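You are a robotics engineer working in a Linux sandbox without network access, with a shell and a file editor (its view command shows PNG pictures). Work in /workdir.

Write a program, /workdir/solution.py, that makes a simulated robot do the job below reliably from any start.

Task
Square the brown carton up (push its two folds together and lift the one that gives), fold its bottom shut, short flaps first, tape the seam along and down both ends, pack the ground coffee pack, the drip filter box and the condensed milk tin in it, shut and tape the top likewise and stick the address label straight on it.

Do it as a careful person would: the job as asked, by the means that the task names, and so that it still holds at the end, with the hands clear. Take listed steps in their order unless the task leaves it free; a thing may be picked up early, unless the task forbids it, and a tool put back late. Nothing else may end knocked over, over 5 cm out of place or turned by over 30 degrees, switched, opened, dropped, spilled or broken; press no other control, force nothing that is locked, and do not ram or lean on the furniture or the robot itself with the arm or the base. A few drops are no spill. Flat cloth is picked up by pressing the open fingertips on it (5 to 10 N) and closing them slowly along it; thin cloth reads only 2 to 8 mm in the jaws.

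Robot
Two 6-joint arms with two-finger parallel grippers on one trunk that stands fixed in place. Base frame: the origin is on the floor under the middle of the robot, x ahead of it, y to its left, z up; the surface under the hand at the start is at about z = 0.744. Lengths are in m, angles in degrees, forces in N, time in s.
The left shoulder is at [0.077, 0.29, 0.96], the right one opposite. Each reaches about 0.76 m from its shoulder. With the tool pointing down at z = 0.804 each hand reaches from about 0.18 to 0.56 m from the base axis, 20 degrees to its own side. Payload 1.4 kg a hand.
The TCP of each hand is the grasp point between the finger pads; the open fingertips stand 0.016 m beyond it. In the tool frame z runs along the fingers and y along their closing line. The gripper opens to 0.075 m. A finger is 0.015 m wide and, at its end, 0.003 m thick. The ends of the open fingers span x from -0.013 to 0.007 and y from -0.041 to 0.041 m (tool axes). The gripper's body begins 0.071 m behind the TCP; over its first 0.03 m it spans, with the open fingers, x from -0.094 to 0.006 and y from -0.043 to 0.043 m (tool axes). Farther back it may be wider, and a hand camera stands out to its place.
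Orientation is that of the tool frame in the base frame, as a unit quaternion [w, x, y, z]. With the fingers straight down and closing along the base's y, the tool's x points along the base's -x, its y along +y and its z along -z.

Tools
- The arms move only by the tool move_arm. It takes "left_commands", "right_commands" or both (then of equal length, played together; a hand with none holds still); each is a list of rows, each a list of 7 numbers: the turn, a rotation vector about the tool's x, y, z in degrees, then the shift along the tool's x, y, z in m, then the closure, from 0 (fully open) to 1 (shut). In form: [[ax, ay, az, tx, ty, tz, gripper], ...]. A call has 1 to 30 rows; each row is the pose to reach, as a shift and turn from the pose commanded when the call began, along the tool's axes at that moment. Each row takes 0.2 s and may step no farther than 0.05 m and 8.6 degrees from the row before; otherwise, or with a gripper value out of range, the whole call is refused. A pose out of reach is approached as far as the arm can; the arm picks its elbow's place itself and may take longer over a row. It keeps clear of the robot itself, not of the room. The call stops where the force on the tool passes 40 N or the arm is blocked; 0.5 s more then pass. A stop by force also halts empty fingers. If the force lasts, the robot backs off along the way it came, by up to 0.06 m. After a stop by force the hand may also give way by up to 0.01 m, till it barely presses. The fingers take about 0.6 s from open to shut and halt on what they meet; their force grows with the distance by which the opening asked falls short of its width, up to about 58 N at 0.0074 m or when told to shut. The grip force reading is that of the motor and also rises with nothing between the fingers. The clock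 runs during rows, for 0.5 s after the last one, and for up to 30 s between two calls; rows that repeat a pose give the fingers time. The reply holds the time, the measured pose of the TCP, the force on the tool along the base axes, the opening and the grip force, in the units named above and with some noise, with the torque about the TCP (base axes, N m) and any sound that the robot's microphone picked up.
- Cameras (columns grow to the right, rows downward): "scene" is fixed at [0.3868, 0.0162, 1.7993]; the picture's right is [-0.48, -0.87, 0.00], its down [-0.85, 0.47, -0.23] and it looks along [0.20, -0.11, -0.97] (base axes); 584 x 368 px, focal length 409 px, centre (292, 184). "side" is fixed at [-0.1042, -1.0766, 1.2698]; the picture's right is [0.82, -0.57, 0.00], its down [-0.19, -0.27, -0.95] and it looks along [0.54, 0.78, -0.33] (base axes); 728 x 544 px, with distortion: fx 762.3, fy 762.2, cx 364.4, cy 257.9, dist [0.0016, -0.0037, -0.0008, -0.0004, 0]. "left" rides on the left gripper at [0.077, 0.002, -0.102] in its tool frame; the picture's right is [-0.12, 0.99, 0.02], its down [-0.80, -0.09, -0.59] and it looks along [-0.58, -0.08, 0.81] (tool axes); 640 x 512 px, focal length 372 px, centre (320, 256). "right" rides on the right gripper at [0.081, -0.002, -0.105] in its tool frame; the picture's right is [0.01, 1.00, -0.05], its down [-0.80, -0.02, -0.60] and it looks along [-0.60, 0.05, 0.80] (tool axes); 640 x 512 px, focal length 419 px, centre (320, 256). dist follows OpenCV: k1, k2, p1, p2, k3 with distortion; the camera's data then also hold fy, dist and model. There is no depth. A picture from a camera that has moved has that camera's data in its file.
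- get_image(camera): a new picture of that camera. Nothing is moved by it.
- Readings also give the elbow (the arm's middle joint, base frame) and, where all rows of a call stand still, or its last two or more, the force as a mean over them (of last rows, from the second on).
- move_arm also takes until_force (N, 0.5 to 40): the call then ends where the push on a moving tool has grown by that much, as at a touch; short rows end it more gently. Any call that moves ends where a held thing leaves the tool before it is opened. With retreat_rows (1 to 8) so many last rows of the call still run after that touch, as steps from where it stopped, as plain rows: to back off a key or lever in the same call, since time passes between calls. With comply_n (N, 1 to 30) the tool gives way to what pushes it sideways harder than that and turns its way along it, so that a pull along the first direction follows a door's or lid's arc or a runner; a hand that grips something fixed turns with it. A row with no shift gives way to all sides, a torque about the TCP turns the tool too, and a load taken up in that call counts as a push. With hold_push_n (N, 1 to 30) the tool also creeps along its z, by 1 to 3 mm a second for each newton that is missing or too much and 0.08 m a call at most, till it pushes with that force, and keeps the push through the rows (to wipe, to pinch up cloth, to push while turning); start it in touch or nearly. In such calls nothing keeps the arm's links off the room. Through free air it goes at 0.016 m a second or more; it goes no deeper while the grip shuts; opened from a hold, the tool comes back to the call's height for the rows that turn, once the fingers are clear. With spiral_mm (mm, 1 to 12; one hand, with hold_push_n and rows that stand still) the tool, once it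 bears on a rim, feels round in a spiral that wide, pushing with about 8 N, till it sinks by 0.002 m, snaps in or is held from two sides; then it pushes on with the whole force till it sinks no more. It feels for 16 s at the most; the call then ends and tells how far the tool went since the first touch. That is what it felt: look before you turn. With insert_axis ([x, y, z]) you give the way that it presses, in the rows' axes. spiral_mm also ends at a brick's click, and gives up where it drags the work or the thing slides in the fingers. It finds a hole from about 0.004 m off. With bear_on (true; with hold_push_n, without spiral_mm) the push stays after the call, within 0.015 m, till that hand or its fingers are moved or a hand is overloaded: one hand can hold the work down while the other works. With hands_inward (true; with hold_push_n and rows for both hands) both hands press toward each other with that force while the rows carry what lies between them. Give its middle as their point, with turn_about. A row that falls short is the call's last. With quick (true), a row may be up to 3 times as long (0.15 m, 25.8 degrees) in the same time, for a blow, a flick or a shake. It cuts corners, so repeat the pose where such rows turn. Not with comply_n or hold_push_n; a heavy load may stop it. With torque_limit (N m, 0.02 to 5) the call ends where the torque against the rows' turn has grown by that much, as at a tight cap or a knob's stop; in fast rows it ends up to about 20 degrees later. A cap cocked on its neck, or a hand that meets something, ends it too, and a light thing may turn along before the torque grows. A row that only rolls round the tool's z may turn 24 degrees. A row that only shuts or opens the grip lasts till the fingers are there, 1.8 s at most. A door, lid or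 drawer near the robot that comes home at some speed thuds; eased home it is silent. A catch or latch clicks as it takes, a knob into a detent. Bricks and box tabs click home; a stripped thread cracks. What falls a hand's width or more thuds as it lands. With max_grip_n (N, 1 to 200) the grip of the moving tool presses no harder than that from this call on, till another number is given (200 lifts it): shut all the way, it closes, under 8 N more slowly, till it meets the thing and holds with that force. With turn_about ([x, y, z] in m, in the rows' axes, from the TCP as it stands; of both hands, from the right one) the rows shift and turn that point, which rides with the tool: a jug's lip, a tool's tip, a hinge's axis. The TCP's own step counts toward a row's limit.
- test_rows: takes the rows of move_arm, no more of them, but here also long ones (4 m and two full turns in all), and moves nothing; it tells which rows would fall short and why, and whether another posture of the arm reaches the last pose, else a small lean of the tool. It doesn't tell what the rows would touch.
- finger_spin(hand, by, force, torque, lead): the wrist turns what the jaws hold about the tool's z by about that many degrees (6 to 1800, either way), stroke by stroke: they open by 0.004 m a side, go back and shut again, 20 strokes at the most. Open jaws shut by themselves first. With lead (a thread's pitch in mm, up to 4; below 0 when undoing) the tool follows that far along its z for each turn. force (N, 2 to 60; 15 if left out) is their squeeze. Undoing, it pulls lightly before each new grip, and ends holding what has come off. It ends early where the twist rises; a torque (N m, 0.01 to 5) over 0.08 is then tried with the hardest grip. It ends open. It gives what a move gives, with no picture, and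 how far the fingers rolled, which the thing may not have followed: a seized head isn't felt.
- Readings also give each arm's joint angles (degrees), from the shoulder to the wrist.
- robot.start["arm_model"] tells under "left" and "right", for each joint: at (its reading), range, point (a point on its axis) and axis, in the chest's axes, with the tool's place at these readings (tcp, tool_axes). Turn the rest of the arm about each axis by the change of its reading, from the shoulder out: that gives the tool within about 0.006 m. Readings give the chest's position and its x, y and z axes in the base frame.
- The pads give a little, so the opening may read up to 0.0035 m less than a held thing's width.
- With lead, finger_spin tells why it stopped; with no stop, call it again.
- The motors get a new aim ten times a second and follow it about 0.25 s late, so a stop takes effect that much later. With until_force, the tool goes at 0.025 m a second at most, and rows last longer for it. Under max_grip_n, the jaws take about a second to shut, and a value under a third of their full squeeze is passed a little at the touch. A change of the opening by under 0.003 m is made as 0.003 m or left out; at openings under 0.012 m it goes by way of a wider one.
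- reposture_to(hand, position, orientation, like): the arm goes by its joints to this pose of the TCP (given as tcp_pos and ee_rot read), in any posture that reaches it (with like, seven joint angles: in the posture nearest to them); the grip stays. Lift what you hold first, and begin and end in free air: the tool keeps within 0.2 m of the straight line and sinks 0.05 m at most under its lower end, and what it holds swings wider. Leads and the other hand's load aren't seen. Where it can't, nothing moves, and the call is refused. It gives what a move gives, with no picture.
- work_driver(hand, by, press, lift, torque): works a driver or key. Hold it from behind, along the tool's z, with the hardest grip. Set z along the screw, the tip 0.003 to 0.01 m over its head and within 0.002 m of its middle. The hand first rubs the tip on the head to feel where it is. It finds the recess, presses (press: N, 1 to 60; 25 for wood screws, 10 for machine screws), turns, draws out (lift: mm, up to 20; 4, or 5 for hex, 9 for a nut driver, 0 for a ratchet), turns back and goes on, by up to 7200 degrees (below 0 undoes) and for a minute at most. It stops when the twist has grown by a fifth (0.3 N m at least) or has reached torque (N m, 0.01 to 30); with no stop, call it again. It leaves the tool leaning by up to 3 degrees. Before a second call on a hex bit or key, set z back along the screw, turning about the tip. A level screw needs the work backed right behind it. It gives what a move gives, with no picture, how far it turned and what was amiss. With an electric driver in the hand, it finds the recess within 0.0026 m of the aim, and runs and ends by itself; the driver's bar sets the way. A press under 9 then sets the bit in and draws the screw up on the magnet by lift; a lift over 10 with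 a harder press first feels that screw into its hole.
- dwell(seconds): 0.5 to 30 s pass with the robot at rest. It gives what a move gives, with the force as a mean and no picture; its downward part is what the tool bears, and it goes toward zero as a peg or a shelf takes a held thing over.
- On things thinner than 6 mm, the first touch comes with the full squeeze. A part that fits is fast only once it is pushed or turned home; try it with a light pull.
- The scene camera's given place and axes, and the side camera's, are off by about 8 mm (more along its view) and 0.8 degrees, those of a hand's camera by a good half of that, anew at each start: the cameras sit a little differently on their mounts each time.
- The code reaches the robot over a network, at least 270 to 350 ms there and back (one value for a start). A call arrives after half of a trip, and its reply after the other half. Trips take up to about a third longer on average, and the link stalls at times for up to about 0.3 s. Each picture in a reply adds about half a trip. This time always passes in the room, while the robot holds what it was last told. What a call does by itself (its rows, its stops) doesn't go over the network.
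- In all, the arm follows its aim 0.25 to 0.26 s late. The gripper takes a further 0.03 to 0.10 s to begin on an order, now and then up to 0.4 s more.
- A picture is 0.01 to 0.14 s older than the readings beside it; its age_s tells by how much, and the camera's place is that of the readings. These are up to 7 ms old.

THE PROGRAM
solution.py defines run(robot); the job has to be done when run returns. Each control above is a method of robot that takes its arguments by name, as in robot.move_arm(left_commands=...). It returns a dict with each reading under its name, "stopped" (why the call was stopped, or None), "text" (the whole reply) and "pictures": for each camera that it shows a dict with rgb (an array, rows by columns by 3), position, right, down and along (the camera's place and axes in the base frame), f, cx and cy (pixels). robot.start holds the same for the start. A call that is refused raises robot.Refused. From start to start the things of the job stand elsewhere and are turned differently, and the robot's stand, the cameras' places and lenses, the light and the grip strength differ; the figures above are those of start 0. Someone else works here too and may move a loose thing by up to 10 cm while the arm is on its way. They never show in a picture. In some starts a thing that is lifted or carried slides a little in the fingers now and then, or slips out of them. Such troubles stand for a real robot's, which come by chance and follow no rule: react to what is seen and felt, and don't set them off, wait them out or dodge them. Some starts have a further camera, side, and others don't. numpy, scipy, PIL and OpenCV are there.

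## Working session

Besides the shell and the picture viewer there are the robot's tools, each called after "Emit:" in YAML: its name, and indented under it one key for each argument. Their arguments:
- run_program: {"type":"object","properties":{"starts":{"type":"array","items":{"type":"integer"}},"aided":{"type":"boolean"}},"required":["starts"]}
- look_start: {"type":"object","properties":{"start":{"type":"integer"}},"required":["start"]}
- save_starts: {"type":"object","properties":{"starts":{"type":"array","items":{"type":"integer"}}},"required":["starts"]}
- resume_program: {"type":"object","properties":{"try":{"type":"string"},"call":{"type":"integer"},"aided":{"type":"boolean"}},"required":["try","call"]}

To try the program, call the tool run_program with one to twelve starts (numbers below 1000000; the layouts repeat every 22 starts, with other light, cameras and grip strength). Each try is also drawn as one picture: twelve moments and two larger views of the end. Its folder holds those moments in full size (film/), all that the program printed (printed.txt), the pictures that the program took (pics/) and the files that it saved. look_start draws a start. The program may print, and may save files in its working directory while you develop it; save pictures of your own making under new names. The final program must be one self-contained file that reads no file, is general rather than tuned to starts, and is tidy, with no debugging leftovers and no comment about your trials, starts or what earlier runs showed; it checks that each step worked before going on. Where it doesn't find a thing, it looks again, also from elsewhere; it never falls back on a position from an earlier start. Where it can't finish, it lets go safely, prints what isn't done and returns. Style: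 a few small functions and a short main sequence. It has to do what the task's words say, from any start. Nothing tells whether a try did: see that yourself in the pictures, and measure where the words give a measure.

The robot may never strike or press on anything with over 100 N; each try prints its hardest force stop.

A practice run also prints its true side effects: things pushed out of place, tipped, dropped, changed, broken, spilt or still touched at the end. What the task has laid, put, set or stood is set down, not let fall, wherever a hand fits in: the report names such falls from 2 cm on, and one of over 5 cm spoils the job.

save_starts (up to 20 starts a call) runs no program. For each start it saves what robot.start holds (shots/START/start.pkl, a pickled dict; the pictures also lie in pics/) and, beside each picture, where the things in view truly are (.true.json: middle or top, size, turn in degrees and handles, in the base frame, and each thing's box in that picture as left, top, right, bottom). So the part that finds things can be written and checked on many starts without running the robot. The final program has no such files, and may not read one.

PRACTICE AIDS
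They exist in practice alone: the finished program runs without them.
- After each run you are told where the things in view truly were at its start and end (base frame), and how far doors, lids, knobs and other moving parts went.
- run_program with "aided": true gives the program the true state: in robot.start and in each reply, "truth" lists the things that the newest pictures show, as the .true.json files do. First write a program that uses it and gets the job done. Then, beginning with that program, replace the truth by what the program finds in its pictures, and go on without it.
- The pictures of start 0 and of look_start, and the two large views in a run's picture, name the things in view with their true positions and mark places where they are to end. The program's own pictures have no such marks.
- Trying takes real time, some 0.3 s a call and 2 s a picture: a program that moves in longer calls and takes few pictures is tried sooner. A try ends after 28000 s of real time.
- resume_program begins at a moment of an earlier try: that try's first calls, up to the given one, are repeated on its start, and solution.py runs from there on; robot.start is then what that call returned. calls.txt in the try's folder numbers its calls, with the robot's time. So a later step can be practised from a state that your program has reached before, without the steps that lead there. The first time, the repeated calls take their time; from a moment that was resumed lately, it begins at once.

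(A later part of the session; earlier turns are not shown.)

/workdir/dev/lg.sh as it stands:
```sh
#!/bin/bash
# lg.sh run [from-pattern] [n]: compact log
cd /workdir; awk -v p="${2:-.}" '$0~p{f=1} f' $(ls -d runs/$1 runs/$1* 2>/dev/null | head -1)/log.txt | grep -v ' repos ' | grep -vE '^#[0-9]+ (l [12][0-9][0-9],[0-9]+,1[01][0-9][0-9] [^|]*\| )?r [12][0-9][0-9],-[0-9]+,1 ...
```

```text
truly, parts that move: brown carton left wall turns from 90 (shut) to 0 (open) degrees: 2 at the start, 2 to 135 on the way, 89.6 at the end; brown carton left bottom flap turns from 90 (shut) to 0 (open) degrees: 0 at the start, 0 to 97.1 on the way, 89.7 at the end; brown carton left top flap turns from 90 (shut) to 0 (open) degrees: 0 at the start, -0.1 to 95.9 on the way, 89.9 at the end; brown carton front bottom flap turns from 90 (shut) to 0 (open) degrees: 0 at the start, -0.4 to 90.3 on the way, 90 at the end; brown carton front top flap turns from 90 (shut) to 0 (open) degrees: 0 at the start, -12.5 to 90.3 on the way, 90.2 at the end; brown carton back wall turns from 90 (shut) to 0 (open) degrees: 178 at the start, 45 to 178 on the way, 90.4 at the end; brown carton back bottom flap turns from 90 (shut) to 0 (open) degrees: 0 at the start, -12.1 to 90.3 on the way, 90 at the end; brown carton back top flap turns from 90 (shut) to 0 (open) degrees: 0 at the start, -3.9 to 90.3 on the way, 90.2 at the end

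start 142: the program ran to its end; ended at 1372 s after 668 calls; force stops 0; side effects: none; picture: runs/087_start142/film.png
truly, at the start (base frame, m): brown carton middle [0.413, 0.036, 0.738], turned -72.0 degrees; ground coffee pack middle [0.295, 0.343, 0.756], turned 103.0 degrees; brown carton inside top [0.371, 0.023, 0.814], turned -72.0 degrees; drip filter box middle [0.357, 0.188, 0.767], turned 4.0 degrees; condensed milk tin middle [0.413, 0.403, 0.763], turned 115.0 degrees; address label middle [0.564, 0.277, 0.811], turned -87.0 degrees; brown carton left bottom flap middle [0.322, 0.044, 0.744], turned to 0.0 degrees (shut 90.0, open 0.0); brown carton front bottom flap middle [0.328, 0.009, 0.738], turned to 0.0 degrees (shut 90.0, open 0.0); brown carton left wall middle [0.402, 0.07, 0.744], turned to 2.0 degrees (shut 90.0, open 0.0); brown carton back bottom flap middle [0.374, -0.134, 0.747], turned to 0.0 degrees (shut 90.0, open 0.0); brown carton right bottom flap middle [0.388, -0.166, 0.74], turned to -0.0 degrees (shut 90.0, open 0.0); brown carton back wall middle [0.459, -0.107, 0.747], turned to 178.0 degrees (shut 90.0, open 0.0); brown carton left top flap middle [0.483, 0.095, 0.744], turned to 0.0 degrees (shut 90.0, open 0.0); label feeder middle [0.59, 0.279, 0.773], turned -87.0 degrees; brown carton front top flap middle [0.498, 0.063, 0.738], turned to 0.0 degrees (shut 90.0, open 0.0); brown carton right wall middle [0.469, -0.14, 0.74], turned to 2.0 degrees (shut 90.0, open 0.0)
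truly, at the end (base frame, m): brown carton middle [0.522, -0.093, 0.788], turned -99.0 degrees; ground coffee pack middle [0.487, -0.094, 0.764], turned -99.0 degrees; brown carton inside top [0.446, -0.081, 0.744], turned -99.0 degrees; drip filter box middle [0.414, -0.012, 0.775], turned -99.0 degrees; condensed milk tin middle [0.407, -0.088, 0.769], turned -150.0 degrees; address label middle [0.477, -0.085, 0.841], turned 171.0 degrees; brown carton right top flap middle [0.434, -0.154, 0.835], turned to 89.9 degrees (shut 90.0, open 0.0); brown carton right wall middle [0.429, -0.192, 0.788], turned to 89.4 degrees (shut 90.0, open 0.0); brown carton left top flap middle [0.457, -0.009, 0.835], turned to 89.9 degrees (shut 90.0, open 0.0); brown carton back top flap middle [0.407, -0.076, 0.839], turned to 90.2 degrees (shut 90.0, open 0.0); brown carton back wall middle [0.37, -0.071, 0.788], turned to 90.6 degrees (shut 90.0, open 0.0); brown carton left wall middle [0.462, 0.029, 0.788], turned to 89.4 degrees (shut 90.0, open 0.0); brown carton front top flap middle [0.484, -0.087, 0.839], turned to 90.2 degrees (shut 90.0, open 0.0); brown carton right bottom flap middle [0.434, -0.154, 0.741], turned to 89.7 degrees (shut 90.0, open 0.0); red tape gun middle [0.486, -0.346, 0.765], turned -6.0 degrees; brown carton left bottom flap middle [0.457, -0.009, 0.741], turned to 89.7 degrees (shut 90.0, open 0.0)
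truly, parts that move: brown carton left bottom flap turns from 90 (shut) to 0 (open) degrees: 0 at the start, 0 to 103 on the way, 89.7 at the end; brown carton front bottom flap turns from 90 (shut) to 0 (open) degrees: 0 at the start, -1.5 to 90.3 on the way, 90 at the end; brown carton left wall turns from 90 (shut) to 0 (open) degrees: 2 at the start, 2 to 135 on the way, 89.4 at the end; brown carton back bottom flap turns from 90 (shut) to 0 (open) degrees: 0 at the start, -11.6 to 90.3 on the way, 90 at the end; brown carton right bottom flap turns from 90 (shut) to 0 (open) degrees: -0 at the start, -0 to 90 on the way, 89.7 at the end; brown carton back wall turns from 90 (shut) to 0 (open) degrees: 178 at the start, 45 to 178 on the way, 90.6 at the end; brown carton left top flap turns from 90 (shut) to 0 (open) degrees: 0 at the start, 0 to 99.6 on the way, 89.9 at the end; brown carton front top flap turns from 90 (shut) to 0 (open) degrees: 0 at the start, -11.8 to 90.3 on the way, 90.2 at the end

start 89: the program ran to its end; ended at 1378 s after 695 calls; force stops 0; side effects: none; picture: runs/087_start89/film.png
truly, at the start (base frame, m): brown carton middle [0.448, -0.153, 0.743], turned -87.0 degrees; ground coffee pack middle [0.428, 0.091, 0.762], turned 97.0 degrees; brown carton inside top [0.403, -0.155, 0.82], turned -87.0 degrees; drip filter box middle [0.544, 0.176, 0.775], turned -92.0 degrees; condensed milk tin middle [0.505, 0.03, 0.768], turned -46.0 degrees; address label middle [0.682, 0.113, 0.816], turned -126.0 degrees; brown carton front bottom flap middle [0.359, -0.157, 0.743], turned to 0.0 degrees (shut 90.0, open 0.0); brown carton left bottom flap middle [0.361, -0.122, 0.749], turned to 0.0 degrees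 (shut 90.0, open 0.0); brown carton back bottom flap middle [0.366, -0.307, 0.752], turned to 0.0 degrees (shut 90.0, open 0.0); brown carton left wall middle [0.446, -0.118, 0.749], turned to 2.0 degrees (shut 90.0, open 0.0); brown carton back wall middle [0.455, -0.303, 0.752], turned to 178.0 degrees (shut 90.0, open 0.0); brown carton right bottom flap middle [0.371, -0.342, 0.745], turned to -0.0 degrees (shut 90.0, open 0.0); brown carton right wall middle [0.456, -0.338, 0.745], turned to 2.0 degrees (shut 90.0, open 0.0); brown carton left top flap middle [0.531, -0.114, 0.749], turned to 0.0 degrees (shut 90.0, open 0.0); brown carton front top flap middle [0.537, -0.149, 0.743], turned to 0.0 degrees (shut 90.0, open 0.0); brown carton back top flap middle [0.543, -0.299, 0.752], turned to 0.0 degrees (shut 90.0, open 0.0)
truly, at the end (base frame, m): brown carton middle [0.497, -0.194, 0.794], turned -51.0 degrees; ground coffee pack middle [0.467, -0.216, 0.769], turned 127.0 degrees; brown carton inside top [0.437, -0.242, 0.749], turned -51.0 degrees; drip filter box middle [0.367, -0.211, 0.782], turned 128.0 degrees; condensed milk tin middle [0.412, -0.274, 0.771], turned -118.0 degrees; address label middle [0.456, -0.218, 0.846], turned -141.0 degrees; brown carton back top flap middle [0.407, -0.266, 0.844], turned to 90.1 degrees (shut 90.0, open 0.0); brown carton back wall middle [0.377, -0.29, 0.793], turned to 90.4 degrees (shut 90.0, open 0.0); brown carton left top flap middle [0.391, -0.184, 0.84], turned to 89.8 degrees (shut 90.0, open 0.0); brown carton right top flap middle [0.483, -0.3, 0.84], turned to 89.8 degrees (shut 90.0, open 0.0); brown carton front top flap middle [0.467, -0.217, 0.844], turned to 89.7 degrees (shut 90.0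, open 0.0); brown carton left wall middle [0.367, -0.155, 0.794], turned to 89.6 degrees (shut 90.0, open 0.0); brown carton back bottom flap middle [0.407, -0.266, 0.743], turned to 90.0 degrees (shut 90.0, open 0.0); brown carton right wall middle [0.507, -0.329, 0.794], turned to 89.6 degrees (shut 90.0, open 0.0); brown carton left bottom flap middle [0.391, -0.184, 0.747], turned to 89.7 degrees (shut 90.0, open 0.0); brown carton right bottom flap middle [0.483, -0.3, 0.747], turned to 89.7 degrees (shut 90.0, open 0.0)
truly, parts that move: brown carton front bottom flap turns from 90 (shut) to 0 (open) degrees: 0 at the start, -1.3 to 90.3 on the way, 90 at the end; brown carton left bottom flap turns from 90 (shut) to 0 (open) degrees: 0 at the start, -0.1 to 96.3 on the way, 89.7 at the end; brown carton back bottom flap turns from 90 (shut) to 0 (open) degrees: 0 at the start, -12.2 to 90.3 on the way, 90 at the end; brown carton left wall turns from 90 (shut) to 0 (open) degrees: 2 at the start, 2 to 135 on the way, 89.6 at the end; brown carton back wall turns from 90 (shut) to 0 (open) degrees: 178 at the start, 45 to 178 on the way, 90.4 at the end; brown carton right bottom flap turns from 90 (shut) to 0 (open) degrees: -0 at the start, -0 to 90 on the way, 89.7 at the end; brown carton right wall turns from 90 (shut) to 0 (open) degrees: 2 at the start, 2 to 135 on the way, 89.6 at the end; brown carton left top flap turns from 90 (shut) to 0 (open) degrees: 0 at the start, -0.3 to 94.4 on the way, 89.8 at the end

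start 3: the program ran to its end; ended at 1236 s after 611 calls; force stops 0; side effects: none; picture: runs/087_start3/film.png
truly, at the start (base frame, m): brown carton middle [0.365, -0.091, 0.751], turned -83.0 degrees; ground coffee pack middle [0.311, 0.262, 0.77], turned -73.0 degrees; brown carton inside top [0.32, -0.096, 0.827], turned -83.0 degrees; drip filter box middle [0.309, 0.133, 0.784], turned -24.0 degrees; condensed milk tin middle [0.382, 0.287, 0.777], turned -39.0 degrees; address label middle [0.615, 0.224, 0.824], turned -56.0 degrees; brown carton left bottom flap middle [0.276, -0.066, 0.757], turned to 0.0 degrees (shut 90.0, open 0.0); brown carton front bottom flap middle [0.276, -0.102, 0.751], turned to 0.0 degrees (shut 90.0, open 0.0); brown carton left wall middle [0.36, -0.056, 0.757], turned to 2.0 degrees (shut 90.0, open 0.0); brown carton left top flap middle [0.445, -0.046, 0.757], turned to 0.0 degrees (shut 90.0, open 0.0); brown carton back bottom flap middle [0.295, -0.251, 0.76], turned to 0.0 degrees (shut 90.0, open 0.0); brown carton front top flap middle [0.453, -0.08, 0.751], turned to 0.0 degrees (shut 90.0, open 0.0); brown carton back wall middle [0.383, -0.24, 0.76], turned to 178.0 degrees (shut 90.0, open 0.0); brown carton right bottom flap middle [0.303, -0.285, 0.753], turned to -0.0 degrees (shut 90.0, open 0.0); brown carton right wall middle [0.387, -0.275, 0.753], turned to 2.0 degrees (shut 90.0, open 0.0); brown carton back top flap middle [0.471, -0.229, 0.76], turned to 0.0 degrees (shut 90.0, open 0.0)
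truly, at the end (base frame, m): brown carton middle [0.517, -0.127, 0.801], turned -97.0 degrees; ground coffee pack middle [0.48, -0.129, 0.777], turned 83.0 degrees; brown carton inside top [0.44, -0.118, 0.757], turned -97.0 degrees; drip filter box middle [0.402, -0.048, 0.791], turned 83.0 degrees; condensed milk tin middle [0.405, -0.125, 0.782], turned -136.0 degrees; address label middle [0.476, -0.125, 0.854], turned 175.0 degrees; brown carton right top flap middle [0.432, -0.192, 0.848], turned to 89.9 degrees (shut 90.0, open 0.0); brown carton right wall middle [0.427, -0.23, 0.801], turned to 89.5 degrees (shut 90.0, open 0.0); brown carton left top flap middle [0.449, -0.046, 0.848], turned to 89.9 degrees (shut 90.0, open 0.0); brown carton back top flap middle [0.402, -0.115, 0.852], turned to 90.2 degrees (shut 90.0, open 0.0); brown carton left wall middle [0.453, -0.008, 0.801], turned to 89.5 degrees (shut 90.0, open 0.0); brown carton back wall middle [0.364, -0.111, 0.801], turned to 90.5 degrees (shut 90.0, open 0.0); brown carton front top flap middle [0.479, -0.123, 0.852], turned to 90.2 degrees (shut 90.0, open 0.0); brown carton right bottom flap middle [0.432, -0.192, 0.754], turned to 89.7 degrees (shut 90.0, open 0.0); brown carton left bottom flap middle [0.449, -0.046, 0.754], turned to 89.7 degrees (shut 90.0, open 0.0); brown carton back bottom flap middle [0.402, -0.115, 0.751], turned to 90.0 degrees (shut 90.0, open 0.0)
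truly, parts that move: brown carton left bottom flap turns from 90 (shut) to 0 (open) degrees: 0 at the start, 0 to 93.8 on the way, 89.7 at the end; brown carton front bottom flap turns from 90 (shut) to 0 (open) degrees: 0 at the start, -0.6 to 90.3 on the way, 90 at the end; brown carton left wall turns from 90 (shut) to 0 (open) degrees: 2 at the start, 2 to 135 on the way, 89.5 at the end; brown carton left top flap turns from 90 (shut) to 0 (open) degrees: 0 at the start, -1.1 to 97 on the way, 89.9 at the end; brown carton back bottom flap turns from 90 (shut) to 0 (open) degrees: 0 at the start, -12.3 to 90.3 on the way, 90 at the end; brown carton front top flap turns from 90 (shut) to 0 (open) degrees: 0 at the start, -12.6 to 90.3 on the way, 90.2 at the end; brown carton back wall turns from 90 (shut) to 0 (open) degrees: 178 at the start, 45 to 178 on the way, 90.5 at the end; brown carton right bottom flap turns from 90 (shut) to 0 (open) degrees: -0 at the start, -0 to 90 on the way, 89.7 at the end
```

```bash
cd /workdir; for s in 145 35; do echo == $s; W=140 dev/lg.sh 087_start$s "MARK room" 36 | grep -v "g=75 |" | tail -24; done; echo == 100; W=140 dev/lg.sh 087_start100 "MARK cleared" 22 | grep -v "g=75 |"
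```

```text
== 145
#191 l 471,48,769 d=-2,1,0/0 F=8,-4,-2 g=0 | r 326,-302,772 d=-1,0,-1/1 F=2,0,-3 g=0
#192 l 473,47,890 d=1,0,2/1 F=0,0,1 g=0 | r 328,-303,892 d=0,-1,-1/1 F=1,-1,-2 g=0
  SEEN carton 392,-40 -151 2 q=0.45 err 64,71,13/-39 [441,-26,737 yaw -112 tilt 0] rw=2
  SEEN carton 439,-28 -111 0 q=0.94 err -1,-1,-56/1 [441,-26,737 yaw -112 tilt 0] rw=2
#201 l 472,81,803 d=-11,-13,18/6 F=-1,-3,13 g=0 | r 332,-292,787 d=-5,2,2/2 F=1,1,1 g=0
  CLOSE -2,0 0 q=0.96
#204 l 469,85,765 d=-17,-20,29/8 F=-3,-3,29 g=0 | r 336,-295,752 d=1,3,2/2 F=-1,2,5 g=0
#205 r 349,-262,761 d=1,0,0/0 F=-3,0,3 g=0
#206 r 351,-260,761 d=1,-1,0/0 F=-3,0,2 g=0
#207 r 352,-256,761 d=1,-1,0/0 F=-3,0,2 g=0
#208 r 353,-253,761 d=1,-2,0/0 F=-3,0,2 g=0
#209 r 355,-249,761 d=1,-1,0/0 F=-2,-1,3 g=0
#210 l 453,57,772 d=-4,-5,12/2 F=-1,0,9 g=0 | r 373,-209,785 d=1,1,0/0 F=0,-1,-2 g=0
#211 l 466,82,771 d=-3,-3,6/1 F=6,-3,4 g=0 | r 340,-275,771 d=-3,0,0/0 F=1,0,-2 g=0
#212 l 469,85,882 d=0,0,-3/1 F=1,-1,-2 g=0 | r 348,-277,889 d=5,-2,-2/2 F=0,-1,-1 g=0
  SEEN carton 389,-3 -128 3 q=0.45 err 51,71,18/-16 [455,10,737 yaw -112 tilt 0] rw=2
  SEEN carton 452,7 -110 0 q=0.90 err 0,-3,-56/2 [455,10,737 yaw -112 tilt 0] rw=2
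#221 l 485,130,807 d=-9,-1,23/3 F=2,7,28 g=0 | r 346,-258,786 d=-5,2,2/1 F=1,0,2 g=0
  CLOSE -2,-1 0 q=0.93
#224 l 478,122,813 d=-19,-18,76/13 F=2,5,10 g=0 | r 351,-259,764 d=2,5,15/2 F=1,0,-2 g=0 stopped in row 6 (left hand): the force on the tool
  NOTE STOPPED square_up stopped in row 6 (left hand): the force on the tool passed its limit at 47 N (the readings are from after the stop)
#225 r 347,-278,925 d=4,-1,0/1 F=1,0,-2 g=0
#226 l 488,141,958 d=0,-4,-11/1 F=0,-1,-2 g=0
#227 r 339,-296,1085 d=3,0,0/0 F=1,0,-1 g=0
== 35
#194 l 467,48,765 d=-1,0,0/0 F=-1,-1,-2 g=0 | r 324,-304,772 d=-2,0,-2/0 F=2,-1,-3 g=0
#195 l 469,49,884 d=2,1,-2/1 F=6,-2,0 g=0 | r 329,-308,891 d=3,-4,-3/1 F=0,0,-2 g=0
  SEEN carton 396,-21 -114 3 q=0.43 err 16,71,-1/-2 [447,-23,737 yaw -112 tilt 0] 
  SEEN carton 445,-28 -112 0 q=0.96 err 2,0,-56/0 [447,-23,737 yaw -112 tilt 0] 
#204 l 486,87,802 d=-6,-8,18/4 F=-3,-1,16 g=0 | r 329,-289,784 d=-7,2,0/2 F=1,0,1 g=0
  CLOSE 0,0 0 q=0.97
#207 l 476,80,772 d=-20,-24,38/11 F=-2,-2,34 g=0 | r 333,-290,753 d=-1,5,4/2 F=0,0,9 g=0
#208 r 348,-260,762 d=0,0,0/0 F=-2,-1,3 g=0
#209 r 350,-256,761 d=0,-1,-1/0 F=-4,-1,2 g=0
#210 r 351,-254,761 d=0,-2,-1/0 F=-3,0,1 g=0
#211 r 353,-249,761 d=1,-1,-1/0 F=-3,-2,3 g=0
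#212 r 354,-246,761 d=0,-2,-1/0 F=-3,-1,2 g=0
#213 l 461,55,771 d=-5,-3,5/2 F=6,-2,2 g=0 | r 375,-208,787 d=2,0,1/0 F=-2,-1,1 g=0
#214 l 473,80,773 d=-4,0,1/1 F=0,-1,0 g=0 | r 340,-271,772 d=-3,1,-1/0 F=3,-1,-2 g=0
#215 l 477,79,892 d=1,-1,-1/1 F=1,-1,-2 g=0 | r 345,-275,891 d=2,-3,-1/1 F=0,1,-2 g=0
  SEEN carton 412,19 -114 3 q=0.43 err 12,71,-1/-3 [461,13,737 yaw -111 tilt 0] 
  SEEN carton 459,8 -112 0 q=0.96 err 3,0,-56/-1 [461,13,737 yaw -111 tilt 0] 
#224 l 504,121,801 d=0,-9,17/3 F=2,-1,14 g=0 | r 345,-256,783 d=-7,0,-1/2 F=-1,0,1 g=0
  CLOSE 0,1 0 q=0.96
#227 l 506,131,744 d=-3,-7,10/3 F=-3,1,14 g=0 | r 349,-256,753 d=0,5,4/2 F=2,-2,10 g=0
#228 r 364,-226,764 d=0,-2,-1/0 F=-4,-2,2 g=0
#229 r 364,-225,762 d=-1,-4,-2/1 F=-4,-3,2 g=0
#230 l 501,125,745 d=11,21,7/4 F=5,15,19 g=0 | r 367,-220,765 d=-19,-38,-25/14 F=-11,-22,1 g=0
#231 l 504,130,745 d=1,1,13/2 F=4,4,17 g=0 | r 379,-193,851 d=-4,-11,-6/4 F=-1,-5,-2 g=0
== 100
MARK cleared 172
  SEEN carton 474,-154 -128 0 q=0.98 err 1,2,-57/1 [471,-158,739 yaw -129 tilt 0 old] rw=2
#177 l 535,-96,789 d=-3,-1,1/1 F=-4,3,1 g=0 | r 359,-298,797 d=-2,2,1/1 F=0,-1,1 g=0
  CLOSE -1,0 1 q=0.98
#180 l 533,-95,755 d=9,-14,21/5 F=1,2,17 g=0 | r 361,-301,764 d=-4,4,5/2 F=-2,1,10 g=0
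#181 l 482,78,752 d=22,-17,10/7 F=4,-4,4 g=0 | r 358,-168,765 d=-8,-3,4/3 F=-4,-4,7 g=0
#182 l 481,71,909 d=3,-3,-1/1 F=-1,0,-2 g=0 | r 364,-172,914 d=3,0,-2/1 F=1,0,-2 g=0
  SEEN carton 461,-75 -134 0 q=0.98 err -24,-30,-57/-5 [471,-158,739 yaw -129 tilt 0 old] rw=2
#187 l 531,-27,791 d=1,-1,1/0 F=-5,4,1 g=0 | r 336,-209,795 d=-1,1,-1/1 F=0,0,1 g=0
  CLOSE -2,-2 1 q=0.98
#189 l 527,-24,756 d=6,-9,14/3 F=-4,2,15 g=0 | r 336,-211,764 d=-6,2,5/2 F=1,0,14 g=0
#190 l 480,78,752 d=22,-16,10/7 F=6,-5,4 g=0 | r 359,-172,764 d=-17,-5,4/5 F=-5,-4,7 g=0
#191 l 482,70,912 d=4,-4,2/1 F=0,0,-2 g=0 | r 365,-170,916 d=3,2,1/1 F=0,0,-1 g=0
  SEEN carton 456,-69 -135 0 q=0.98 err -23,-35,-57/-6 [471,-158,739 yaw -129 tilt 0 old] rw=2
#196 l 522,-23,789 d=-4,-1,-1/1 F=-3,2,1 g=0 | r 321,-202,798 d=-8,-1,2/1 F=1,0,1 g=0
  CLOSE -1,-1 1 q=0.98
#199 l 522,-21,756 d=5,-11,13/3 F=2,0,16 g=0 | r 329,-202,764 d=-6,2,5/2 F=0,2,14 g=0
#200 l 480,78,752 d=21,-16,10/7 F=6,-5,4 g=0 | r 364,-171,765 d=-15,-3,5/4 F=-6,-3,7 g=0
#201 l 480,70,911 d=2,-3,1/1 F=0,0,-2 g=0 | r 366,-172,914 d=4,1,-1/1 F=0,0,-2 g=0
  SEEN carton 454,-65 -136 0 q=0.98 err -23,-37,-57/-7 [471,-158,739 yaw -129 tilt 0 old] rw=2
#206 l 519,-19,787 d=-6,0,-3/1 F=-7,4,0 g=0 | r 322,-194,798 d=-3,0,2/1 F=0,0,2 g=0
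  CLOSE -2,0 1 q=0.98
```

View /workdir/runs/087_start167/film.png

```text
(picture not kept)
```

```bash
cd /workdir && wc -l src/*.py && cat src/i_erect.py
```

```text
  114 src/a_geometry.py
  242 src/b_arm.py
  107 src/c_pictures.py
  144 src/d_calibrate.py
   48 src/e_things.py
  148 src/f_cell.py
  247 src/g_seeing.py
  206 src/h_handling.py
  260 src/i_erect.py
  150 src/j_fold.py
  146 src/k_tape.py
   51 src/l_pack.py
   69 src/m_label.py
   81 src/n_main.py
    5 src/z_dev.py
 2018 total
# ---------------------------------------------------------------- erecting and turning the carton
# The erected carton's frame lies in the middle of the opening that is worked on: x to the right along the seam.

POINT = np.array([-0.003, 0, TIP])
LYING = Pose((0, -0.0505, 0.077), turn(90 * X))  # the carton on a long wall, mouth to the robot
# Where both arms reach best for each step: x, y and yaw.
STATIONS = {"fold bottom": (0.44, -0.19, -72), "tape bottom": (0.43, -0.21, -49), "pack": (0.41, -0.27, -62),
            "fold top": (0.45, -0.27, -72), "tape top": (0.43, -0.25, -52)}
SQUEEZE = 10  # N, between the hands
SQUARING_HANDS = Thing(Pose((0.075, 0.02, 0.04)), (0.56, 0.12, 0.08))
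FOOTPRINT = Thing(Pose(0.09 * Z), (0.224, 0.154, 0.18))


def plan_stations(cell):
    """The carton's foot for each step, drawn back where the feeder or the leaflet stands near; returns the room taken."""
    near = [cell.things["feeder"], *cell.fixtures]
    for name, (x, y, yaw) in STATIONS.items():
        for back in np.arange(0, 0.041, 0.005):
            cell.stations[name] = level(x, y, cell.table, yaw) - back * cell.edge.R[:, 0]
            if clearance(FOOTPRINT.at(cell.stations[name]).foot(), near) > 0.025:
                break
    falling = np.linspace((-0.112, 0.165, 0.07), (0.112, 0.165, 0.07), 12)
    cell.stations["tip"], merit_ = best_of(
        places((0.34, 0.45, 0.02), (-0.23, 0.02, 0.02), cell.table, (-104, -60, 8)),
        lambda foot: 0.8 - 3 * np.linalg.norm(foot.p[:2] - (0.44, -0.15)) - abs(heading(foot.R[:, 0]) + 88) / 80,
        lambda foot: clearance(foot(np.linspace(falling * [1, -0.5, 0], falling, 12)), near) / 0.025,
        lambda foot: clasp_merit(cell, foot, (-0.045, 0.127, 0, 0), (0.055, 0.114, 0, 0)),
        lambda foot: raising(cell, foot @ Pose(0.05 * Y) @ LYING, cell.stations["pack"] + SHORT * Z, SHORT)[1] + 0.3)
    NOTE("tip", (1000 * cell.stations["tip"].p[:2]).round(), round(heading(cell.stations["tip"].R[:, 0])), float(merit_))
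    return [FOOTPRINT.at(foot) for foot in (*map(cell.stations.get, STATIONS), cell.stations["tip"], cell.stations["tip"] @ Pose(0.07 * Y))]


def prop(flat):
    """The left fingertips on the table against the fold that stays down."""
    return flat @ placing(POINT, np.array([-0.123, 0, 0.002]), axes(0.5 * X - Z, -Y))


def lever(flat, angle, out=0.0):
    """The right fingertips on the fold that lifts, with its wall raised by an angle."""
    return flat @ placing(POINT, [0.114 + out, 0, 0.0037] + turn(-angle * Y) @ X * 0.15, axes(-0.5 * X - Z, -Y))


def raising(cell, lying, goal, depth):
    """The left hand's poses as it comes to the lying carton's upper flap and stands it up, and their reach."""
    def way(slant, along):
        for share, out, dip in [(0, 0.101, 35)] + [(share, 0.051, 18 * (1 - share)) for share in np.linspace(0, 1, 11)]:
            box = lying.toward(goal, share) - 0.08 * np.sin(np.pi * share ** 2) * X  # its far rim swings clear of the feeder
            box += (cell.table - box(box_corners((0,), (-0.077, 0.077), (-depth, FLAP)))[:, 2].min() + min(share, 0.2) / 10) * Z
            yield box @ HINGE["back"] @ Pose((along, 0, out), turn(dip * X) @ axes((-slant, 0, -1), X))

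    return best_of([list(way(*hold)) for hold in ((0.78, 0.01), (1.15, 0.02), (1.5, 0.03), (0.5, 0.01))],
                   lambda poses: reach_merit(cell, cell.left, poses[0], *poses[1::2]))


def squaring_zones(cell, flat):
    """What the flat carton sweeps on its way to this pose, as it is squared there and as it is stood up."""
    lying, upright = Thing(Pose((-0.02, 0, 0.07)), (0.3, 0.254, 0.14)), cell.stations["fold bottom"]
    return ([Thing(cell.carton.toward(flat, share) @ FLAT.pose, 1.8 * FLAT.half) for share in (0.33, 0.67)]
            + [FLAT.at(flat), SQUARING_HANDS.at(flat), lying.at(flat), FOOTPRINT.at(flat.toward(upright, 0.5))])


def plan_squaring(cell):
    """A pose for the flat carton that both hands reach and that has few things in its way."""
    feet, upright = {name: thing.foot() for name, thing in cell.things.items()}, cell.stations["fold bottom"] + LONG * Z
    outline = FLAT.foot()

    def handy(flat, in_the_way=0):
        return 0.3 + (0.7 - 3.5 * np.linalg.norm(flat.p[:2] - [0.41, -0.1]) - abs(heading(flat.R[:, 0]) + 88) / 115) / (1 + in_the_way)

    def room(flat):
        return min(handy(flat), cell.inboard(flat([[-0.14, 0, 0], [-0.11, -0.05, 0], [0.29, 0, 0]])).min() / 0.03,
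                   clearance(flat(outline), cell.fixtures) / 0.015)

    def unhindered(flat):
        zones = squaring_zones(cell, flat)
        in_the_way = sum(clearance(feet[name], zones) < 0.008 for name in GOODS)
        return min(handy(flat, in_the_way), *(clearance(feet[name], zones) / 0.02 for name in ("feeder", "gun")))

    return best_of(places((0.33, 0.5, 0.02), (-0.24, 0.03, 0.02), cell.table, (-120, -60, 8)), room,
                   lambda flat: reach_merit(cell, cell.left, prop(flat)),
                   lambda flat: reach_merit(cell, cell.right, lever(flat, 0, 0.02) - 0.02 * X, lever(flat, 90, -0.02), lever(flat, 135, -0.03)),
                   unhindered, lambda flat: raising(cell, flat @ Pose(-0.04 * X) @ LYING, upright, LONG)[1])


def fingering(arm, point):
    """A pose with the fingertips down on a point, the camera turned off the trunk where that is near."""
    off = point - arm.shoulder
    lean, spin = (np.interp(np.hypot(*off[:2]), (0.19, 0.3, 0.49), by) for by in ((-5, -5, 24), (-75, 0, 0)))
    leant = arm.eased(Pose(point, turn(heading(off) * Z) @ turn((18 * arm.sign, -lean, 0)) @ DOWN @ turn(spin * Z)))
    return placing(POINT, point, leant.R)


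def drag_flat(cell, goal):
    """Slides the flat carton under the fingertips of both hands; tells whether it lies at the goal."""
    locate_carton(cell, flat_shape)
    start = cell.carton
    if start.is_near(goal, 0.016, 5):
        return True

    def merit(spot):
        pose = fingering(cell.right, start(spot + 0.06 * Z))
        return min(reach_merit(cell, cell.right, pose), clearance(arm_beads(cell.right, pose), [TRUNK]) / 0.09, 0.7)

    spots = {cell.left: np.array([-0.08, 0.025, 0.011]), cell.right: best_of(np.linspace((0.18, 0, 0.014), (0.14, 0.04, 0.014), 3), merit)[0]}

    def touch(arm, flat, lift=0.0, press=0, pull=0):
        way = goal(spots[arm]) - start(spots[arm])
        return arm.pressing(fingering(arm, flat(spots[arm] + lift * Z)), pull * way / max(np.linalg.norm(way), 0.03) - press * Z)

    fly({arm: [touch(arm, start, 0.14), SHUT, touch(arm, start, 0.03)] for arm in cell.arms})
    expect_unmoved(cell, flat_shape)
    move({arm: [touch(arm, start), touch(arm, start, 0, 8)] for arm in cell.arms}, speed=0.04)
    move({arm: [touch(arm, start.toward(goal, share), 0, 8, 4) for share in np.linspace(0, 1, 6)] for arm in cell.arms},
         speed=0.06, spin=20)
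    cell.carton = start.toward(goal, 0.85)
    move({arm: [touch(arm, goal, 0.02), touch(arm, goal, 0.15)] for arm in cell.arms})
    return False


def square_up(cell, heights):
    """Pushes the folds together and lifts the one that gives; tells whether the carton lies open."""
    (left, right), flat = cell.arms, cell.carton
    if find_carton(cell, carton_shape(LONG), flat @ Pose(-0.025 * X) @ LYING):
        return True
    locate_carton(cell, flat_shape)
    flat, along = cell.carton, cell.carton.R[:, 0]
    stop, beside = prop(flat), lever(flat, 0, 0.014) - 0.002 * Z
    fly({left: [left.eased(stop + 0.13 * Z), SHUT, stop + 0.03 * Z], right: [right.eased(beside + 0.13 * Z), SHUT, beside + 0.03 * Z]})
    expect_unmoved(cell, flat_shape)
    move({left: [stop, left.pressing(stop, -12 * Z)], right: [beside, right.pressing(beside, -5 * Z)]}, speed=0.03)
    stop, push = left.pose, lever(flat, 0, -0.02)
    push.p[2] = right.pose.p[2] + next(heights)
    right.go(push + 0.034 * along + 0.002 * Z, push + 0.03 * along, push, speed=0.02)
    for _ in range(4):
        if (right.pose.p - push.p) @ along < 0.0025:
            push -= 0.004 * along
            right.go(push, speed=0.02)
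    move({left: [left.pressing(stop, 12 * along - 10 * Z)], right: [right.pressing(push, -20 * along)]}, speed=0.03)
    SNAP('q')
    if span(cell) > 0.345:
        raise_walls(cell, flat + ((right.pose(POINT) - flat.p) @ along - 0.258) * along, stop)
    else:
        move({left: [stop], right: [push + 0.03 * along + 0.01 * Z]}, speed=0.06)
    move({arm: [arm.eased(arm.aim + 0.12 * Z)] for arm in cell.arms if arm.aim.p[2] < 1})
    return False


def span(cell):
    return np.linalg.norm(cell.right.pose(POINT) - cell.left.pose(POINT))


def raise_walls(cell, flat, stop):
    """Lifts the fold and, if the carton opens, bends the walls so far that they spring back to square."""
    left, right = cell.arms

    def arc(*steps):
        move({left: [left.pressing(stop, force / 2 * flat.R[:, 0] - 10 * Z) for _, force in steps],
              right: [right.pressing(lever(flat, angle), force * unit(flat(-0.11 * X) - lever(flat, angle)(POINT)))
                      for angle, force in steps]}, speed=0.05)

    arc((12, 24), (25, 18), (40, 7))
    NOTE("span", span(cell))
    if span(cell) > 0.365:
        arc((20, 7), (0, 7), (0, -4))
        return
    arc((55, 2), (70, 0), (85, 0))
    right.go(right.pressing(lever(flat, 88), -6 * Z), speed=0.03)
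    left.go(stop, stop + 0.03 * Z - 0.005 * flat.R[:, 0], left.eased(stop + 0.2 * Z - 0.07 * flat.R[:, 0]))
    cell.park(left)
    right.go(*[right.pressing(lever(flat, angle), -4 * Z) for angle in (95, 105, 115, 125, 135, *[143] * 8)], speed=0.05)
    SNAP('r')
    right.go(*[right.pressing(lever(flat, angle), -Z) for angle in (135, 125, 115, 105, 95, 90)],
             lever(flat, 90) + 0.04 * Z, speed=0.05)


def pinch(arm, pose, force):
    """Goes to a pose and shuts the fingers on a flap; if they miss it, they come out the way they went in."""
    start, closure = arm.aim, arm.grip
    arm.go(pose, speed=0.08)
    arm.jaws(SHUT, max_grip_n=force)
    if not EMPTY < arm.gap < 0.012:
        arm.jaws(closure)
        arm.go(start, speed=0.1)
        raise Stopped("the fingers missed the flap")


def plan_lying(cell, goal, depth):
    """A free place, under the lying carton's mouth, from which it can be stood up."""
    outline = Thing(Pose((0, (depth - FLAP) / 2, 0.04)), (0.224, depth + FLAP, 0)).foot()
    return best_of(places((0.34, 0.48, 0.02), (-0.2, 0.03, 0.02), cell.table, (-112, -60, 8)),
                   lambda foot: min(clearance(foot(outline), cell.obstacles("carton")) / 0.02, 0.9 - foot.distance(cell.carton)[0]),
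                   lambda foot: clasp_merit(cell, foot, (0.05, 0.075, 0.03, 0)),
                   lambda foot: raising(cell, foot @ Pose(LYING.p * Z, LYING.R), goal, depth)[1])[0]


def stand_up(cell, station, depth):
    """Stands the lying carton up at a station, mouth upward; tells whether it stands."""
    left, goal, shape = cell.left, cell.stations[station] + depth * Z, carton_shape(depth)
    if locate_turned(cell, depth, cell.carton, goal) == 0:
        return True
    (before, first, *way), merit = raising(cell, cell.carton, goal, depth)
    NOTE("raising", merit)
    if merit < -0.5:
        shove(cell, plan_lying(cell, goal, depth), 0.05, 0.075, shape)
        return False
    cell.park(cell.right)
    left.fly(before + 0.06 * Z, OPEN, before)
    expect_unmoved(cell, shape)
    pinch(left, first, 40)
    left.go(*way, speed=0.1, spin=25)
    left.go(way[-1] - 0.02 * Z, speed=0.04)
    left.jaws(0.3)
    left.go(left.eased(left.aim @ Pose(-0.08 * Z)))
    return False


def clasp(cell, foot, *steps):
    """Both hands' poses at the carton's end walls for steps of (y, z, distance off the wall, force)."""
    return {arm: [arm.pressing(placing(POINT, foot((arm.sign * (0.1158 + off), y, z)), axes((0.2, 0.6 * arm.sign, -1), -X)),
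                               -force * arm.sign * foot.R[:, 0]) for y, z, off, force in steps] for arm in cell.arms}


def clasp_merit(cell, foot, *steps):
    return min(reach_merit(cell, arm, *poses) for arm, poses in clasp(cell, foot, *steps).items()) + 0.5


def slide(cell, goal, y, z, shape):
    """Takes the carton between the fingertips and slides its foot to a goal."""
    foot = level(*cell.carton.p[:2], cell.table, heading(cell.carton.R[:, 0]))
    coming = clasp(cell, foot, (y, z + 0.09, 0.05, 0), (y, z, 0.03, 0))
    expect(all(arm.margin(beside) > -15 for arm, (_, beside) in coming.items()), "the carton is out of reach")
    fly({arm: [arm.eased(above), SHUT, beside] for arm, (above, beside) in coming.items()})
    expect_unmoved(cell, shape)
    move(clasp(cell, foot, (y, z, 0, 0), (y, z, 0, SQUEEZE)), speed=0.05)
    ways = [clasp(cell, foot.toward(goal, share), (y, z, 0, SQUEEZE)) for share in np.linspace(0, 1, 6)]
    move({arm: [way[arm][0] for way in ways] for arm in cell.arms}, speed=0.06)
    cell.carton = goal @ foot.inverse() @ cell.carton


def shove(cell, goal, y, z, shape):
    """Slides the carton, clasped at its own y and a height z, to a goal and lets go of it."""
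    slide(cell, goal, y, z, shape)
    move(clasp(cell, goal, (y, z, 0, SQUEEZE), (y, z, 0, 0), (y, z + 0.005, 0.03, 0), (y, z + 0.11, 0.05, 0)), speed=0.09)


def tip_over(cell):
    """Lays the carton, which stands on its open flaps, down with its mouth to the robot; tells whether it lies."""
    foot, shape = cell.stations["tip"], carton_shape(SHORT)
    inverted = level(*cell.carton.p[:2], cell.table + FLAP, heading(cell.carton.R[:, 0])) @ Pose(R=turn(180 * X))
    if locate_turned(cell, SHORT, inverted, foot @ Pose(0.024 * Y) @ LYING) < 180:
        return True
    slide(cell, foot, -0.045, 0.127, shape)
    SNAP('t')
    swing = (-0.03, 0.17), (-0.025, 0.186), (-0.02, 0.172), (0.015, 0.152), (0.04, 0.132), (0.055, 0.114)
    move(clasp(cell, foot, *[(y, z, 0, SQUEEZE) for y, z in swing]), speed=0.04)
    SNAP('u')
    move(clasp(cell, foot, (0.055, 0.114, 0, 0), (0.055, 0.12, 0.03, 0), (0, 0.22, 0.05, 0)), speed=0.09)
    return False
```

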